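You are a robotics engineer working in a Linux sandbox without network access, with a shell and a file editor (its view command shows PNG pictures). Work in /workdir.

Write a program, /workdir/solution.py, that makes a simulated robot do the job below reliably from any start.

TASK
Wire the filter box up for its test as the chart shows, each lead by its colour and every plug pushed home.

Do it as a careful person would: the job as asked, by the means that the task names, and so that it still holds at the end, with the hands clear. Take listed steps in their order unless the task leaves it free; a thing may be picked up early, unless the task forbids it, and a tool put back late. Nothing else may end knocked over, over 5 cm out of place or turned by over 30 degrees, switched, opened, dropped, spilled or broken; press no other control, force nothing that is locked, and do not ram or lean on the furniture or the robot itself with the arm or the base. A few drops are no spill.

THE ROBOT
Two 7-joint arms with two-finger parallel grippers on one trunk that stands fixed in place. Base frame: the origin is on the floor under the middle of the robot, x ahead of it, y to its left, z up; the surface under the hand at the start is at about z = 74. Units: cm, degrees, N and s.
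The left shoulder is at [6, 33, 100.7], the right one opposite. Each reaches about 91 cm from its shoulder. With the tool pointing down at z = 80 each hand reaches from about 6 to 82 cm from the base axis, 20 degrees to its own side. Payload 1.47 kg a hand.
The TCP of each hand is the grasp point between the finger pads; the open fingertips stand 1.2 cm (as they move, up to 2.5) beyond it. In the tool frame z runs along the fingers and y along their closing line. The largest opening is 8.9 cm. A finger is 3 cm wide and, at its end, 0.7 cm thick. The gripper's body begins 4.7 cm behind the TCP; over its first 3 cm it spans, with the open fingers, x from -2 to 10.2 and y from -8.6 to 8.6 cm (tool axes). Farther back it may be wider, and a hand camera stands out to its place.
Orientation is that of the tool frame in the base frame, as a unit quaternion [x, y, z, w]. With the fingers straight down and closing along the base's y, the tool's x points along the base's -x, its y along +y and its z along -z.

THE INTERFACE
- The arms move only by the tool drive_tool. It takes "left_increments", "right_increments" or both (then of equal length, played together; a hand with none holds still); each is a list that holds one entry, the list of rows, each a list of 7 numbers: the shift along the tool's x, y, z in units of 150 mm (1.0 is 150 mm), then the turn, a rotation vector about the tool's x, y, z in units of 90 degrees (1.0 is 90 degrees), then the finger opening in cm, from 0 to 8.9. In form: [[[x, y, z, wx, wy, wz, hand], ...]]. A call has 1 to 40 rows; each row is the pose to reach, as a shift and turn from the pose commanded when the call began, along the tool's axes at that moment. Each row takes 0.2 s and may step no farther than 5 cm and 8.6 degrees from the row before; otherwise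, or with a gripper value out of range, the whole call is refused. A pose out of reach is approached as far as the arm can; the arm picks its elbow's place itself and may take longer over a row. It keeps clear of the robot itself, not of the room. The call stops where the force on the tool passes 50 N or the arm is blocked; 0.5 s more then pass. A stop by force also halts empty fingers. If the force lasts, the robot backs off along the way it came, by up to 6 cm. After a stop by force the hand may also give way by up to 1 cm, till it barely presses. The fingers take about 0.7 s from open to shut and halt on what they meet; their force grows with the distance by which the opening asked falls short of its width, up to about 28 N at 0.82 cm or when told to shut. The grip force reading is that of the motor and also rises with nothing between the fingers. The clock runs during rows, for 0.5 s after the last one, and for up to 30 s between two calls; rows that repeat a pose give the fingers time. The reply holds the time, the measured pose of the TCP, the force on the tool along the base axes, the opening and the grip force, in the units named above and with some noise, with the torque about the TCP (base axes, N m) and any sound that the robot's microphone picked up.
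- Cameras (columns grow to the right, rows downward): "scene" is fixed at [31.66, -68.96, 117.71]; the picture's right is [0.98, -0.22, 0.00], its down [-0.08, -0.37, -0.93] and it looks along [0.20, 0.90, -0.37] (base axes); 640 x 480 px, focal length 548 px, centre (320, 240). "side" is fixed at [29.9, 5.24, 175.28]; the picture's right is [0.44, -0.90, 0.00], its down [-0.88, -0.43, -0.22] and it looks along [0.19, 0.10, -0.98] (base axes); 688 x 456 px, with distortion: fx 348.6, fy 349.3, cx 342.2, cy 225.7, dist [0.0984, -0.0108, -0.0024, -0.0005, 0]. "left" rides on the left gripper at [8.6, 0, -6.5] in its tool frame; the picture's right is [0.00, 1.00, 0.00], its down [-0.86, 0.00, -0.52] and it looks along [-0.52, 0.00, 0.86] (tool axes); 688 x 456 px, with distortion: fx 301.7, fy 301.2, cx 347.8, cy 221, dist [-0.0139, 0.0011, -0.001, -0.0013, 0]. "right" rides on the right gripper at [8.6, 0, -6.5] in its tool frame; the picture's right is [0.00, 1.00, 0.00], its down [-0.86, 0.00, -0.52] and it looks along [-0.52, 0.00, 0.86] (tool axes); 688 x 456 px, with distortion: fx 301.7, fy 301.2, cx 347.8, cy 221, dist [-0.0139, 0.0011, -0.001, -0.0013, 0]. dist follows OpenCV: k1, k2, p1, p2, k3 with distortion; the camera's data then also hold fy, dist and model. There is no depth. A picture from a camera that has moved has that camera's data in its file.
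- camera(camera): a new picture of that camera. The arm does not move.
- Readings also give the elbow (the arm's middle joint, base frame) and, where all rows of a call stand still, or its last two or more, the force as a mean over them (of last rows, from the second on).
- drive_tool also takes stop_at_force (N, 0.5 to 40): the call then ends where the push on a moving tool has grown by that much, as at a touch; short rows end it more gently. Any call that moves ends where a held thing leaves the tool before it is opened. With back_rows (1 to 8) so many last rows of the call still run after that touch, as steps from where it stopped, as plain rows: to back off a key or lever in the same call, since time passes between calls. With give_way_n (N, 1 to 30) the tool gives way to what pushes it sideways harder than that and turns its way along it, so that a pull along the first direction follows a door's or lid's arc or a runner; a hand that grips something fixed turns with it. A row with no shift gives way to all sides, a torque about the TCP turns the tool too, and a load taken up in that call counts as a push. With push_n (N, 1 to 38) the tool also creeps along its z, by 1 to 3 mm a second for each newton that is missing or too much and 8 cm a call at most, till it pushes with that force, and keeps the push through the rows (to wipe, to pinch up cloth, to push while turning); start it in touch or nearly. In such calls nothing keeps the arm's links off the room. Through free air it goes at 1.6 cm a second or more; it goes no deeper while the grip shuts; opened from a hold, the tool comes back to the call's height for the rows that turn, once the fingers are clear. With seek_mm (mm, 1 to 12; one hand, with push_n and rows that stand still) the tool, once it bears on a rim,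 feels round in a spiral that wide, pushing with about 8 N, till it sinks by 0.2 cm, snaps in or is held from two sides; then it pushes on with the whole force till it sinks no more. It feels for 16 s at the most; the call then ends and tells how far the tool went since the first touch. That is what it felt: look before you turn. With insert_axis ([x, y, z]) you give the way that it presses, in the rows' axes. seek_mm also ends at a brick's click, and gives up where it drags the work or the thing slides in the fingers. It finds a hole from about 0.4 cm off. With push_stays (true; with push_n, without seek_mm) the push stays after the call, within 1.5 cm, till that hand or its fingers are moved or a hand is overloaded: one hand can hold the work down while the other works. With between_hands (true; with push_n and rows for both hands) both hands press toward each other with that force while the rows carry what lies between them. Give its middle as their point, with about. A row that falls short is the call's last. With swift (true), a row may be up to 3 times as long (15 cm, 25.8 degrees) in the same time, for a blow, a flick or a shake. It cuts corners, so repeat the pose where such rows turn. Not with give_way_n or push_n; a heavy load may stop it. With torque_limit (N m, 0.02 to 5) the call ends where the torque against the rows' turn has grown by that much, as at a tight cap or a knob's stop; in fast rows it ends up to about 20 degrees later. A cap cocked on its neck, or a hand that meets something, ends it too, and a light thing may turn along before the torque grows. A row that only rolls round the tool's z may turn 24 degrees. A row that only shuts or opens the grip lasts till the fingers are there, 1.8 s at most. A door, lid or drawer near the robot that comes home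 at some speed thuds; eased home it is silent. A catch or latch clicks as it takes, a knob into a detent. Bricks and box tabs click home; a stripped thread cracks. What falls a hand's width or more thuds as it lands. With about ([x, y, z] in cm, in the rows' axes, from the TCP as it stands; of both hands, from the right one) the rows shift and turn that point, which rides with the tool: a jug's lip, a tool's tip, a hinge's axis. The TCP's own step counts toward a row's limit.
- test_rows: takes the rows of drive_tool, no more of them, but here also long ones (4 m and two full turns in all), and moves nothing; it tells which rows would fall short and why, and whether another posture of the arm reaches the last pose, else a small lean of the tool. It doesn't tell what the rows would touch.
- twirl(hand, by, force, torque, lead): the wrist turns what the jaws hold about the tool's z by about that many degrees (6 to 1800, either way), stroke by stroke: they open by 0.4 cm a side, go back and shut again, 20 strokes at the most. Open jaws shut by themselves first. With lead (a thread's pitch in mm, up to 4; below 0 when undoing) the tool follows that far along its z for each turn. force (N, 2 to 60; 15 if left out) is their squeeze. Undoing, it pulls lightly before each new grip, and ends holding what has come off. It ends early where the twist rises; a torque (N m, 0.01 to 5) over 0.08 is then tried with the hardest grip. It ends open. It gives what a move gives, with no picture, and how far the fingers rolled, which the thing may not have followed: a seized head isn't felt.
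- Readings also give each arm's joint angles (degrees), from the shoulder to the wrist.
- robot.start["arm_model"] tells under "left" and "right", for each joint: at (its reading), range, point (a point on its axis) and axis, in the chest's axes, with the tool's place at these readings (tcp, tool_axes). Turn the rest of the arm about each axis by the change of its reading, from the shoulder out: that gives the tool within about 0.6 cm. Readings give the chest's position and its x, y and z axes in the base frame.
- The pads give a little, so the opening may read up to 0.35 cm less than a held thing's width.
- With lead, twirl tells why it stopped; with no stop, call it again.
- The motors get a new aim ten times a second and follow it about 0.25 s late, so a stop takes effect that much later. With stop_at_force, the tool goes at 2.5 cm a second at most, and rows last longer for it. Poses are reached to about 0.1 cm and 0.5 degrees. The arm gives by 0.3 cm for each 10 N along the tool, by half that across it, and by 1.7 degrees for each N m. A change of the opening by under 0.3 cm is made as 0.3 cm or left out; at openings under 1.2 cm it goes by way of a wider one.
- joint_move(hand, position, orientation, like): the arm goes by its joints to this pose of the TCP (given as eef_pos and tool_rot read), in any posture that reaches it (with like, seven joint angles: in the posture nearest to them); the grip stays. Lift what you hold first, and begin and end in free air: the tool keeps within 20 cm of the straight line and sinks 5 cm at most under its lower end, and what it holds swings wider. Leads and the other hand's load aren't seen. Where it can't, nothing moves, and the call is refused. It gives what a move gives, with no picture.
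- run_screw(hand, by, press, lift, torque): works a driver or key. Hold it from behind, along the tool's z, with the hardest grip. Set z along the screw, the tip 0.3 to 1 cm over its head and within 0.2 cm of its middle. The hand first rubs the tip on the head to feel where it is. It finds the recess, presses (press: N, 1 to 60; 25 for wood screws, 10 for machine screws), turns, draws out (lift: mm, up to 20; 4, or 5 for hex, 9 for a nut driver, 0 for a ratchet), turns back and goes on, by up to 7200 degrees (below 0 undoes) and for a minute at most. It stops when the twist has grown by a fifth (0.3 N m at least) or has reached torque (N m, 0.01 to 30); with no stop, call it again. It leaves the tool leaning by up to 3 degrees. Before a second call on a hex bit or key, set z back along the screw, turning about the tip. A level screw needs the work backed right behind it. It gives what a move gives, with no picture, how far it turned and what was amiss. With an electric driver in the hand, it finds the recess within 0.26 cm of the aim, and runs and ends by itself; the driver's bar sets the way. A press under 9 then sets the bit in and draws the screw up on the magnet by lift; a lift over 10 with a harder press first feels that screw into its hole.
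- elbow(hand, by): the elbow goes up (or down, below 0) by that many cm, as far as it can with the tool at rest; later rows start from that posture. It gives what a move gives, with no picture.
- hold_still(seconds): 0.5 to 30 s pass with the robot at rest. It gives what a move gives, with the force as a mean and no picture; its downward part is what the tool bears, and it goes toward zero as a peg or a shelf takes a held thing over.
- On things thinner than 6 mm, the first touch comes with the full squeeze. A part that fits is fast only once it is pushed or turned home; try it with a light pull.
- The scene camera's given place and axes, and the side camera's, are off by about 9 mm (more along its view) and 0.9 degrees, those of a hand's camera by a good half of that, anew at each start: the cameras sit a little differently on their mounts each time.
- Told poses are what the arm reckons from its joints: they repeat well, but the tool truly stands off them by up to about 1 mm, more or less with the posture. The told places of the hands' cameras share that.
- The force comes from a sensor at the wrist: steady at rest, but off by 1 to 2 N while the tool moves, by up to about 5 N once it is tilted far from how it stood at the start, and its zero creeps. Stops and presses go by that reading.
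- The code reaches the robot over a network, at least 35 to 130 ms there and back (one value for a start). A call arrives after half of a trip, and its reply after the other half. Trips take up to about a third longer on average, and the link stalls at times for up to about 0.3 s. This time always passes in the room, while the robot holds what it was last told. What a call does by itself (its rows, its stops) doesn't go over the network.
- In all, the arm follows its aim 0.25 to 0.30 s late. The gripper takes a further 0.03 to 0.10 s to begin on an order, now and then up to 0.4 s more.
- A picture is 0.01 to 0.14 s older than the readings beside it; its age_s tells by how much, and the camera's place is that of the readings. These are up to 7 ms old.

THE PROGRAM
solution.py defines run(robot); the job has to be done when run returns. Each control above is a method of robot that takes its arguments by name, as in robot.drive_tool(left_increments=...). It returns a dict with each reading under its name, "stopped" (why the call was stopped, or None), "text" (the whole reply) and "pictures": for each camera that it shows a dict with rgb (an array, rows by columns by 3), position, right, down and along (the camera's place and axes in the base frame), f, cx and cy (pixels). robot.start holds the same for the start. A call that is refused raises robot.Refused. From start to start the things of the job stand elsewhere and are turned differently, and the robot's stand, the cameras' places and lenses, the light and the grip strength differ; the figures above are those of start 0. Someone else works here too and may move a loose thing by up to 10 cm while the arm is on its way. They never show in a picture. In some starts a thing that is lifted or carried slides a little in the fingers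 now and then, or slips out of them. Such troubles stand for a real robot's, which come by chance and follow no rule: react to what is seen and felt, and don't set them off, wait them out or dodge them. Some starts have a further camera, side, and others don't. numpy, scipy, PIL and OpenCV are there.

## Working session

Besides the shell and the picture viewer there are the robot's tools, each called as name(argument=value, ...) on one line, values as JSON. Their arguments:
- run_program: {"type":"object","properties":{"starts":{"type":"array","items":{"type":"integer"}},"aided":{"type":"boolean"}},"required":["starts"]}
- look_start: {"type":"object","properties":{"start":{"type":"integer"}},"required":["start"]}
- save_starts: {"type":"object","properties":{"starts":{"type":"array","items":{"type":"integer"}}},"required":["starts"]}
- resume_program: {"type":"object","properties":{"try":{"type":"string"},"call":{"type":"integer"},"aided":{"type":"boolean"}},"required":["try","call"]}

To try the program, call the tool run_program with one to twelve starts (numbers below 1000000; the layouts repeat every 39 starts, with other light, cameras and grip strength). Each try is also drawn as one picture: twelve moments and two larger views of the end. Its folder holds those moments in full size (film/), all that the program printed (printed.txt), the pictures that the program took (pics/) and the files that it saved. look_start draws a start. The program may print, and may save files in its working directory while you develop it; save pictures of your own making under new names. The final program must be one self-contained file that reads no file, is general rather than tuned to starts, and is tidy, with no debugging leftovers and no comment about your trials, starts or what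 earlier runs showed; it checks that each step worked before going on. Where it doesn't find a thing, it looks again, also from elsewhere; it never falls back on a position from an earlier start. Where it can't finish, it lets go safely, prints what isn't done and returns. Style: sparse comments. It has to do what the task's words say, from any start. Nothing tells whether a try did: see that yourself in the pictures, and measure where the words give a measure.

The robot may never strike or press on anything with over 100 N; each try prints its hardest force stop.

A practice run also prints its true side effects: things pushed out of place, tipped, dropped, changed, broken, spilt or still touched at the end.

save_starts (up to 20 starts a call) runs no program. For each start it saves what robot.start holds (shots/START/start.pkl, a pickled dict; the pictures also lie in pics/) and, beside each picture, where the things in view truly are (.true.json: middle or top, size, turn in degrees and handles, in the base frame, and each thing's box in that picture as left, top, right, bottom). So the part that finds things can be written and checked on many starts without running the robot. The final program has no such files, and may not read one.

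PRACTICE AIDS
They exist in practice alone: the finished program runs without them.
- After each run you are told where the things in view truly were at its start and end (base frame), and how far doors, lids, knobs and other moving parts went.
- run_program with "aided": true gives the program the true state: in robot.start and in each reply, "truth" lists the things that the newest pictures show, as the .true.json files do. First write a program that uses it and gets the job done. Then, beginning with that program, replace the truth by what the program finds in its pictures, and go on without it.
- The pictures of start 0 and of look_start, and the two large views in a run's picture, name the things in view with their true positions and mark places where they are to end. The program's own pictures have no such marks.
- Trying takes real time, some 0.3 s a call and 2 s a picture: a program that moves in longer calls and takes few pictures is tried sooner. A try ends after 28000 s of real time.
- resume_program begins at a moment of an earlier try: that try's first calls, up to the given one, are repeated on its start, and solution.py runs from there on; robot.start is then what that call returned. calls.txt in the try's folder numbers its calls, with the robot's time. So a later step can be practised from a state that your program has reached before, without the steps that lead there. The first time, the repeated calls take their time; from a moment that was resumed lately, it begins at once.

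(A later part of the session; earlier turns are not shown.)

```bash
cd /workdir && cat src/f_job.py dev/hook.py dev/build.sh
```

```text
# ---------------------------------------------------------------- the job

WALL_FROM_FILTER = 45.0
HANDS_APART = 28.0
GRIP_BEHIND_FACE = 1.9
TIP_OVER_BENCH = 0.62
OPEN = 2.8
LEAD_LENGTH = 41.0


def cable_curve(a, b):
    """A likely top view of a lead between two plugs."""
    t = np.linspace(0, 1, 40)[:, None]
    for handle in np.arange(2.0, 40.0):
        p, q, r, s = a.at(-3.8), a.at(-3.8 - handle), b.at(-3.8 - handle), b.at(-3.8)
        curve = ((1 - t) ** 3 * p + 3 * t * (1 - t) ** 2 * q + 3 * t * t * (1 - t) * r + t ** 3 * s)[:, :2]
        if np.linalg.norm(np.diff(curve, axis=0), axis=1).sum() > LEAD_LENGTH:
            break
    return curve


class Job:
    def __init__(self, robot):
        readings = dict(robot.start)
        self.hands = {name: Hand(robot, name, readings) for name in ('left', 'right')}
        self.left, self.right = self.hands['left'], self.hands['right']
        self.left.arm.elbow_room = max(readings['left_elbow'][1], self.left.arm.point[0, 1])
        self.bench = BENCH_GUESS
        self.boxes, self.chart = {}, {}
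        self.seated = set()
        self.loose = {colour: [] for colour in HUES}
        self.failures = Counter()
        self.active = self.right

    # ---- where things are

    @property
    def panel_x(self):
        return np.median([box.front[0] for box in self.boxes.values()])

    def socket(self, key):
        return self.boxes[key[0]].socket(key[1])

    def home(self, key):
        return Plug(self.chart[key], self.socket(key), frame(self.boxes[key[0]].yaw))

    def open_sockets(self, colour=None):
        return [key for key, wanted in self.chart.items() if key not in self.seated and colour in (None, wanted)]

    def free_labels(self, name):
        return [label for label in KINDS[name].sockets if (name, label) not in self.seated]

    def overlook(self, y, back=17.0, tilt=3.0):
        return Pose(np.array([self.panel_x - back, y, self.bench + TRAVEL_HEIGHT]), tool_axes(0, tilt))

    def make_room(self, hand, poses):
        """Move the other hand aside if it is near these poses."""
        other = self.left if hand is self.right else self.right
        nearest = max(other.side * pose.position[1] for pose in [hand.pose, *poses])
        if other.side * other.pose.position[1] - nearest < HANDS_APART:
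            y = other.side * (nearest + HANDS_APART + 6)
            x = other.pose.position[0]
            if self.boxes:
                x = max(self.panel_x - 15, 42)
            if 'filter' in self.boxes:
                y = min(y, self.wall - 15)
            if not any(other.travel(Pose(np.array([x, y, other.high]), tool_axes(other.side * yaw, 5)))
                       for yaw in (10, 30)):
                raise Trouble('the %s hand cannot make room' % other.name)

    def view_from(self, hand, pose, **options):
        if hand is self.right and 'filter' in self.boxes and pose.position[1] > self.wall - 15 - HANDS_APART + 1:
            return None
        self.make_room(hand, [pose])
        return hand.look() if hand.travel(pose, **options) else None

    # ---- getting to know the bench

    def search_boxes(self, view):
        for name in ('scope', 'filter', 'generator', 'supply'):
            if name in self.boxes:
                continue
            if name != 'supply':
                centre = np.array([view.place[0] + 36, view.place[1], self.bench + SOCKET_HEIGHT])
                box = find_box(view, name, centre, 42, 120, self.boxes.values())
            else:
                box = 'filter' in self.boxes and find_box(view, name, self.boxes['filter'].front + [-3, 18, 0],
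                                                          24, 22, self.boxes.values())
            if box:
                self.boxes[name] = box
                note('found', name, box.front.round(1), round(box.yaw))  #D
        if 'filter' in self.boxes:
            self.wall = self.boxes['filter'].front[1] + WALL_FROM_FILTER
            self.left.arm.elbow_room = self.wall - 13.5

    def find_boxes(self):
        y = min(self.right.pose.position[1], self.left.pose.position[1] - HANDS_APART - 1)
        for x, aside, z, tilt in ((36, 0, 26, 17), (44, 8, 22, 20), (33, -8, 22, 22), (42, 16, 26, 12)):
            pose = Pose(np.array([x, y + aside, self.bench + z]), tool_axes(0, tilt))
            view = self.view_from(self.right, pose, opening=8.9)
            if view:
                self.search_boxes(view)
            if len(set(self.boxes) - {'supply'}) == 3:
                break
        for back, aside, tilt in ((14, 5, 12), (16, 10, 20), (12, 0, 8), (22, 14, 16)):
            if len(self.boxes) == len(KINDS) or 'filter' not in self.boxes:
                break
            view = self.view_from(self.left, self.overlook(self.boxes['filter'].front[1] + aside, back, tilt), opening=8.9)
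            if view:
                self.search_boxes(view)
        if len(self.boxes) < len(KINDS):
            raise Trouble('not found: ' + ', '.join(set(KINDS) - set(self.boxes)))

    def calibrate_cameras(self):
        views = []
        front = min(box.front[0] for box in self.boxes.values())
        middles = self.boxes['filter'].front[1] + 1, self.boxes['generator'].socket('OUT')[1] + 2
        for hand, middle in zip((self.left, self.right), middles):
            stands = ((0, 10, 0, 13, 22), (0, 20, 0, 13, 13), (32, 20, 0, 13, 12), (-15, 8, -12, 11, 14),
                      (0, 36, 0, 11, 11), (5, 16, 15, 13, 12))
            for k, (yaw, tilt, roll, back, height) in enumerate(stands):
                pose = Pose(np.array([front - back, middle - hand.side * yaw / 5, self.bench + height]),
                            tool_axes(hand.side * yaw, tilt, hand.side * roll))
                view = self.view_from(hand, pose, opening=8.9, direct=k > 0)
                if view:
                    views.append((hand.name, view))
        mounts = {name: hand.mount for name, hand in self.hands.items()}
        for window in (6.0, 2.5):
            sightings = [(hand, view, name, label, pixel) for hand, view in views for name, box in self.boxes.items()
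                         for label, pixel in ring_pixels(view, box, box.kind.sockets, window).items()]
            misses = calibrate(sightings, self.boxes, mounts)
            calibrate([s for s, miss in zip(sightings, misses) if miss < 3], self.boxes, mounts)
        self.bench = self.boxes['filter'].front[2] - SOCKET_HEIGHT
        for name, hand in self.hands.items():
            own = [view for side, view in views if side == name]
            if len({s[1] for s, miss in zip(sightings, misses) if s[0] == name and miss < 2}) < 4:
                raise Trouble('the %s camera sees too few sockets' % name)
            strip = grid(np.array([front - 10, hand.pose.position[1], self.bench]), heading(90), heading(0), 40, 14, 0.5)
            hand.white = np.median(np.concatenate([view.sample(view.rgb, strip)[view.shows(strip)] for view in own]), 0)
            hand.mount, hand.high = mounts[name], self.bench + TRAVEL_HEIGHT
        supply = self.boxes['supply']
        supply.yaw = np.median([panel_yaw(view, supply, supply.front, 0, 30) for _, view in views[:5]])
        note('cal', len(sightings), np.percentile(misses, [50, 90, 100]).round(2), mounts, self.bench, self.left.white, self.right.white)  #D
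        note_boxes(self)  #D

    def find_chart(self):
        middle = self.boxes['filter'].front[1] - 7
        for hand, back, aside, height, tilt in ((self.right, 14, -2, 38, 40), (self.right, 8, -4, 36, 36),
                                                (self.left, 12, 2, 36, 40), (self.left, 18, -2, 40, 44)):
            pose = Pose(np.array([self.panel_x - back, middle + aside, self.bench + height]), tool_axes(0, tilt))
            view = self.view_from(hand, pose, opening=8.9)
            self.chart = view and read_chart(view, self.boxes)
            note('chart', self.chart)  #D
            if self.chart:
                return
        self.chart = {}
        raise Trouble('the chart could not be read')

    def hidden(self, view):
        return view.covered([box.corners(0.3) for box in self.boxes.values()]
                            + [self.home(key).part(BODY * 1.25) for key in self.seated])

    def note_plugs(self, view):
        """Bring the list of loose plugs up to date with a picture."""
        hidden = self.hidden(view)
        centre = np.array([self.panel_x - 16, view.place[1], self.bench + PLUG_HALF])
        for colour in HUES:
            wanted = len(self.open_sockets(colour))
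            found = find_plugs(view, colour, centre, 32, 64, hidden) if wanted else []
            found.sort(key=lambda plug: -plug.match)
            unseen = [plug for plug in self.loose[colour] if not view.shows(plug.middle, 45)
                      and all(np.linalg.norm(plug.middle - other.middle) > 2 for other in found)]
            self.loose[colour] = (found + unseen)[:wanted]
        note_loose(self)  #D

    def survey(self, thorough=False):
        filter_y = self.boxes['filter'].front[1]
        places = [(self.right, -30, 17), (self.left, 4, 17)]
        if thorough:
            places += [(self.left, 18, 22), (self.left, -8, 10), (self.left, -6, 25),
                       (self.right, -20, 10), (self.right, -42, 14), (self.right, -26, 25)]
        for hand, aside, back in places:
            view = self.view_from(hand, self.overlook(filter_y + aside, back), opening=OPEN)
            if view:
                self.note_plugs(view)
            if all(len(self.loose[colour]) == len(self.open_sockets(colour)) for colour in HUES):
                return

    # ---- choosing

    def pairs(self):
        """Each loose plug with its socket, such that a lead's ends do not cross."""
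        pairs = []
        for colour, plugs in self.loose.items():
            keys = sorted(self.open_sockets(colour), key=lambda key: self.socket(key)[1])
            if len(plugs) == 1 and keys:
                keys = [min(keys, key=lambda key: abs(self.socket(key)[1] - plugs[0].middle[1]))]
            pairs += zip(sorted(plugs, key=lambda plug: plug.at(-6)[1]), keys)
        return pairs

    def ranked(self):
        """The pairs, best first: in the order that leaves the fewest cables lying over plugs yet to be taken."""
        pairs = self.pairs()
        covers = {}
        for colour in HUES:
            own = [k for k, (plug, _) in enumerate(pairs) if plug.colour == colour]
            fixed = [self.home(key) for key in self.seated if self.chart[key] == colour]
            for count in range(len(own) + 1):
                for done in itertools.combinations(own, count):
                    ends = fixed + [self.home(pairs[k][1]) if k in done else pairs[k][0] for k in own]
                    risk = np.zeros(len(pairs))
                    if len(ends) == 2 and (fixed or done):
                        curve = cable_curve(*ends)
                        gaps = np.array([np.linalg.norm(curve - plug.middle[:2], axis=1).min() for plug, _ in pairs])
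                        risk = np.exp(-(gaps / 3.2) ** 2) * [plug.colour != colour for plug, _ in pairs]
                    covers[colour, done] = risk
        best = {frozenset(range(len(pairs))): 0.0}

        def step_cost(done, k):
            return sum(covers[colour, tuple(j for j in sorted(done) if pairs[j][0].colour == colour)][k] for colour in HUES)

        def rest(done):
            if done not in best:
                best[done] = min(step_cost(done, k) + rest(done | {k}) for k in range(len(pairs)) if k not in done)
            return best[done]

        def total(k):
            plug, key = pairs[k]
            nearness = abs(plug.middle[1] - self.active.pose.position[1]) / 300
            return step_cost(frozenset(), k) + rest(frozenset([k])) + nearness + self.failures[key] / 2

        note('rank', [(pairs[k][1], round(step_cost(frozenset(), k), 2), round(total(k), 2)) for k in sorted(range(len(pairs)), key=total)][:3])  #D
        return [pairs[k] for k in sorted(range(len(pairs)), key=total)]

    def grasp_pose(self, plug, turn=0.0):
        tip = plug.middle - (GRIP_BEHIND_FACE - 1.5) * heading(plug.yaw + turn)
        return tip_pose(np.r_[tip[:2], self.bench + TIP_OVER_BENCH], tool_axes(plug.yaw + turn))

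    def clear_of_boxes(self, pose):
        points = np.r_[block(*pose, (-2, 4, 10.2), (-6.3, 0, 6.3), (-7.7, -4.7)),
                       block(*pose, (-3.8, 3.8), (-5, 0, 5), (-14, -11, -8)),
                       block(*pose, (-1.5, 1.5), (-2.6, 2.6), (-1, FINGER_REACH))]
        return min(box.distance(points).min() for box in self.boxes.values()) > 0.6

    def route(self, plug, key, turn):
        """The main poses from taking a plug to leaving it in its socket."""
        grasp, home = self.grasp_pose(plug, turn), self.home(key)
        seat = tip_pose(home.at(-GRIP_BEHIND_FACE), tool_axes(home.yaw))
        return [shifted(grasp, 8 * UP), grasp, shifted(grasp, 6 * UP), shifted(seat, 2.5 * UP - 6 * heading(home.yaw)),
                shifted(seat, 2 * heading(home.yaw)), shifted(seat, 6 * UP - 3 * heading(home.yaw)),
                self.overlook(home.face[1])]

    def choose_hand(self, plug, key):
        """A hand that can take the plug to the socket, and by how much its fingers are turned off the plug's line."""
        options = []
        for size in (0, 15, 30):
            turn = -np.sign(plug.yaw) * size
            route = self.route(plug, key, turn)
            if not self.clear_of_boxes(route[1]):
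                continue
            for hand in self.hands.values():
                across = max(-hand.side * pose.position[1] for pose in route)
                if hand is self.right and across > self.wall - 15 - HANDS_APART:
                    continue
                cost = hand.cost(route) + size / 15 + max(across, 0) / 10 + 0.3 * (hand is not self.active)
                options.append((cost, hand.name, turn))
            if options and min(options)[0] < 1.2 + size / 15:
                break
        note('hands', [(round(c, 1), h, t) for c, h, t in options])  #D
        if options and min(options)[0] < 7:
            return self.hands[min(options)[1]], min(options)[2]
        return None, 0

    # ---- taking a plug

    def find_again(self, view, plug):
        centre = np.r_[plug.middle[:2], self.bench + PLUG_HALF]
        found = find_plugs(view, plug.colour, centre, 6, 6, self.hidden(view))
        if found:
            return min(found, key=lambda other: np.linalg.norm(other.middle - plug.middle))
        same = fit_plug(view, plug, (0.5, 0.5, 0, 8, 0))
        return same if same.match > 0.7 else None

    def pick(self, hand, plug, key, turn):
        """Take a plug from the bench; returns where its face and axes are in the tool's frame, or None."""
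        route = self.route(plug, key, turn)
        self.make_room(hand, route)
        if not hand.travel(route[0], route[1:], opening=OPEN + abs(turn) / 20):
            return None
        for _ in range(3):
            seen = self.find_again(hand.look(), plug)
            note_plug('hover', seen)  #D
            if seen is None or abs(wrap(seen.yaw - plug.yaw)) > 20:
                return None
            moved, plug = np.linalg.norm(seen.middle - plug.middle), seen
            grasp = self.grasp_pose(plug, turn)
            if not self.clear_of_boxes(grasp):
                return None
            if moved < 1.0:
                break
            hand.move(shifted(grasp, 8 * UP))
        hand.move(shifted(grasp, 5 * UP))
        hand.move(grasp, step=0.45, stop_at_force=7)
        note('down', (hand.pose.position - grasp.position).round(2), hand.force)  #D
        if hand.near(grasp, 0.35):
            hand.stay(3, opening=0.0)
            view = hand.look()
            face = plug.middle + 1.5 * heading(plug.yaw + turn)
            held = fit_plug(view, Plug(plug.colour, face, frame(plug.yaw + turn)), (0, 0.3, 0.3, 0, 5), held=True)
            note_plug('shut w%.2f' % hand.width, held)  #D
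            if abs(hand.width - 2 * PLUG_HALF) < 0.25 and held.match > 0.45:
                return self.in_tool(hand, held)
            hand.stay(2, opening=OPEN)
        hand.move(shifted(hand.pose, 7 * UP))
        return None

    @staticmethod
    def in_tool(hand, plug):
        position, axes = hand.pose
        return Plug(plug.colour, (plug.face - position) @ axes, axes.T @ plug.axes, plug.match)

    @staticmethod
    def in_room(hand, held):
        position, axes = hand.pose
        return Plug(held.colour, position + axes @ held.face, axes @ held.axes, held.match)

    def check_hold(self, hand, held, view):
        """The plug's place in the fingers as the picture shows it, or None if it is gone."""
        if hand.width < PLUG_HALF:
            return None
        expected = self.in_room(hand, held)
        seen = fit_plug(view, expected, (0, 0.2, 0.4, 0, 6), held=True)
        note_plug('held', seen)  #D
        return self.in_tool(hand, seen) if seen.match > 0.4 else held

    # ---- plugging in

    def holding_pose(self, held, face, yaw):
        """The tool's pose that puts the held plug's face there, pointing level along yaw."""
        natural = np.degrees(np.arctan2(held.axes[2, 0], -held.axes[0, 0]))
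        axes = tool_axes(yaw, np.clip(natural, TILT - 3, TILT + 10))
        tip = held.at(pin_length(held.colour))
        return Pose(face + pin_length(held.colour) * heading(yaw) - axes @ tip, axes)

    def insert(self, hand, held, key):
        """Carry the held plug to its socket and push it home; tells whether it snapped in."""
        box, label = self.boxes[key[0]], key[1]
        side = 1 if hand.pose.position[1] > box.socket(label)[1] else -1
        hand.move(shifted(hand.pose, 6 * UP), step=2.0)
        for attempt in range(4):
            for aside in (4.5 * side, -4.5 * side):
                stand = box.socket(label) - 6 * heading(box.yaw) + aside * heading(box.yaw + 90) + 2.5 * UP
                ok = hand.move(self.holding_pose(held, stand, box.yaw), step=1.5)
                note('carry', ok, hand.force)  #D
                view = hand.look()
                held = self.check_hold(hand, held, view)
                if held is None:
                    return False
                if label in measure_box(view, box, self.free_labels(box.name)):
                    break
            else:
                return False
            note_boxes(self, box.name)  #D
            ahead, socket = heading(box.yaw), box.socket(label)
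            before = self.holding_pose(held, socket - 3.8 * ahead, box.yaw)
            hand.move(shifted(before, 2.5 * UP - ahead), before, step=1.5)
            view = hand.look()
            held = self.check_hold(hand, held, view)
            if held is None:
                return False
            holes = find_rings(view, box.kind, socket, box.yaw, 1.2, 1.2, step=0.04, radius=0.48, least=0.75)
            if holes:
                hole = view.hit(holes[0][1], socket[2])
                note('hole', ((hole - socket) @ frame(box.yaw)).round(2), round(holes[0][0], 2))  #D
                socket = socket + (hole - socket) @ heading(box.yaw + 90) * heading(box.yaw + 90)
            else:
                note('no hole')  #D
            if self.push(hand, self.holding_pose(held, socket, box.yaw), ahead, pin_length(held.colour), attempt):
                return True
            hand.move(shifted(hand.pose, -3.5 * ahead), step=0.5)
            hand.move(shifted(hand.pose, 2.5 * UP - 2 * ahead))
        return False

    def push(self, hand, seat, ahead, pin, attempt):
        def depth():
            return (hand.pose.position - seat.position) @ ahead + pin

        def off():  #D
            return ((hand.pose.position - seat.position) @ np.array([ahead, np.cross(UP, ahead), UP]).T).round(2)  #D

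        hand.move(shifted(seat, -(pin + 0.4) * ahead), step=1.0)
        hand.heard, rest = '', hand.force
        free = hand.move(shifted(seat, -(pin - 0.45) * ahead), step=0.12, stop_at_force=5)
        note('mouth', free, round(depth(), 2), off(), (hand.force - rest).round(1))  #D
        if not free and depth() < 0.3:
            hand.stay(3, push_n=18, seek_mm=6, insert_axis=(ahead @ hand.pose.axes).tolist())
            note('seek', round(depth(), 2), off(), (hand.force - rest).round(1), hand.heard)  #D
        if 'snap' not in hand.heard:
            hand.move(shifted(hand.pose, (pin - depth() + 3.5) * ahead), step=0.15, stop_at_force=24)
            note('push', round(depth(), 2), off(), (hand.force - rest).round(1), hand.heard)  #D
        return 'snap' in hand.heard

    def let_go(self, hand):
        hand.stay(2, opening=OPEN)
        back = hand.pose.axes[:, 0] * [1, 1, 0]
        hand.move(shifted(hand.pose, 3 * UP + 0.8 * back), shifted(hand.pose, 6.5 * UP + 3 * back), step=2.0)

    def wire(self):
        self.survey()
        for _ in range(24):
            if not self.open_sockets():
                break
            if not self.pairs():
                self.survey(thorough=True)
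            for plug, key in self.ranked():
                hand, turn = self.choose_hand(plug, key)
                if hand:
                    break
            else:
                raise Trouble('no plug within reach')
            self.active = hand
            note('==', key, plug.colour, plug.face.round(1), round(plug.yaw), hand.name, turn)  #D
            held = self.pick(hand, plug, key, turn)
            if held and self.insert(hand, held, key):
                self.seated.add(key)
                self.loose[plug.colour].remove(plug)
            else:
                self.failures[key] += 1
                note('FAILED', key)  #D
            if held:
                self.let_go(hand)
                hand.look()  #D
            view = self.view_from(hand, self.overlook(hand.pose.position[1]))
            if view:
                self.note_plugs(view)

    def withdraw(self):
        for hand in self.hands.values():
            hand.move(raised(hand.pose, hand.high), opening=max(hand.opening, OPEN))


def run(robot):
    job = Job(robot)
    try:
        job.find_boxes()
        job.calibrate_cameras()
        job.find_chart()
        job.wire()
    except (Trouble, robot.Refused) as trouble:
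        print('Stopped:', trouble)
    job.withdraw()
    missing = ['%s %s' % key for key in job.open_sockets()] if job.chart else ['all']
    if missing:
        print('Not plugged in:', ', '.join(missing))


# ---- development hooks
import pickle as _pk, time as _tm, traceback as _tb
_L = {'pics': [], 'truth': None, 'clock': 0}
np.set_printoptions(precision=2, suppress=True, linewidth=200, legacy='1.25')
_TN={'supply':'power unit','filter':'filter box','scope':'oscilloscope','generator':'signal generator'}
def note(*a): print('[%d|%d]' % (_L['clock'], len(_L['pics']) - 1), *a)
def trace(hand, reply):
    _L['clock'] = reply['clock']
    x = [l[:170] for l in reply['text'].split('\n') if not l.startswith(('left_', 'right_', 'left j', 'right j', 'chest', 'clock')) and l.strip() and not l.startswith('heard: snap')]
    if hand.name == 'left' and reply['left_elbow'][1] > hand.arm.elbow_room + 1: x.append('ELBOW %.1f > %.1f' % (reply['left_elbow'][1], hand.arm.elbow_room))
    if x: note('  >', hand.name[0], ' / '.join(x))
def _tplugs(col):
    out = []
    for t in _L['truth'] or []:
        if t['name'] == col + ' plug' and 'yaw' in t:
            ax = frame(t['yaw'] + 90); p = Plug(col, np.array(t['centre']) + (1.4 if col == 'red' else 1.2) * ax[:, 0], ax); p.tilt = t.get('tilt'); out.append(p)
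    return out
def _cmp(p):
    T = _tplugs(p.colour)
    if not T: return ''
    t = min(T, key=lambda t: np.linalg.norm(t.middle - p.middle))
    return 'err %s %d tilt %s' % (((p.face - t.face) @ t.axes).round(2), wrap(p.yaw - t.yaw), t.tilt)
def note_plug(tag, p):
    note(tag, None) if p is None else note(tag, p.face.round(2), 'y%d p%.1f m%.2f' % (p.yaw, p.pitch, p.match), _cmp(p))
def note_loose(job):
    note('loose', ' '.join('%s(%.0f,%.0f,%d)' % (c[0], *p.face[:2], p.yaw) for c in HUES for p in job.loose[c]))
def note_boxes(job, only=None):
    for n, b in job.boxes.items():
        if only not in (None, n): continue
        e = ''
        for t in _L['truth'] or []:
            if t['name'] == _TN[n]:
                yaw = t['yaw'] + 90; f = np.array(t['centre']) - (6.0 if t['size'][1] < 12.5 else 5.55) * heading(yaw)
                e = 'err %s %.1f' % ((b.front - f)[:2].round(2), b.yaw - yaw)
        note('box', n, b.front.round(2), round(b.yaw, 1), e)
_look = Hand.look
def _look2(self):
    r = self.robot.camera(camera=self.name); p = dict(r['pictures'][self.name])
    _L['truth'] = r.get('truth')
    v = View(p, self.mount, self.white)
    p.pop('rgb'); p.update(cam=self.name, truth=_L['truth'], pose=tuple(self.pose), mount=self.mount, white=self.white, w=self.width)
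    _L['pics'].append(p)
    return v
Hand.look = _look2
_run = run
def run(robot):
    t0 = _tm.time()
    try: _run(robot)
    except Exception: _tb.print_exc(); print(_tb.format_exc())
    _pk.dump(_L['pics'], open('log.pkl', 'wb')); print('END clock %d real %d' % (_L['clock'], _tm.time() - t0))
cd /workdir
if [ "$1" = final ]; then cat src/*.py | grep -v '#D$' > solution.py; else cat src/*.py dev/hook.py $1 > solution.py; fi
python -m py_compile solution.py && echo built
```

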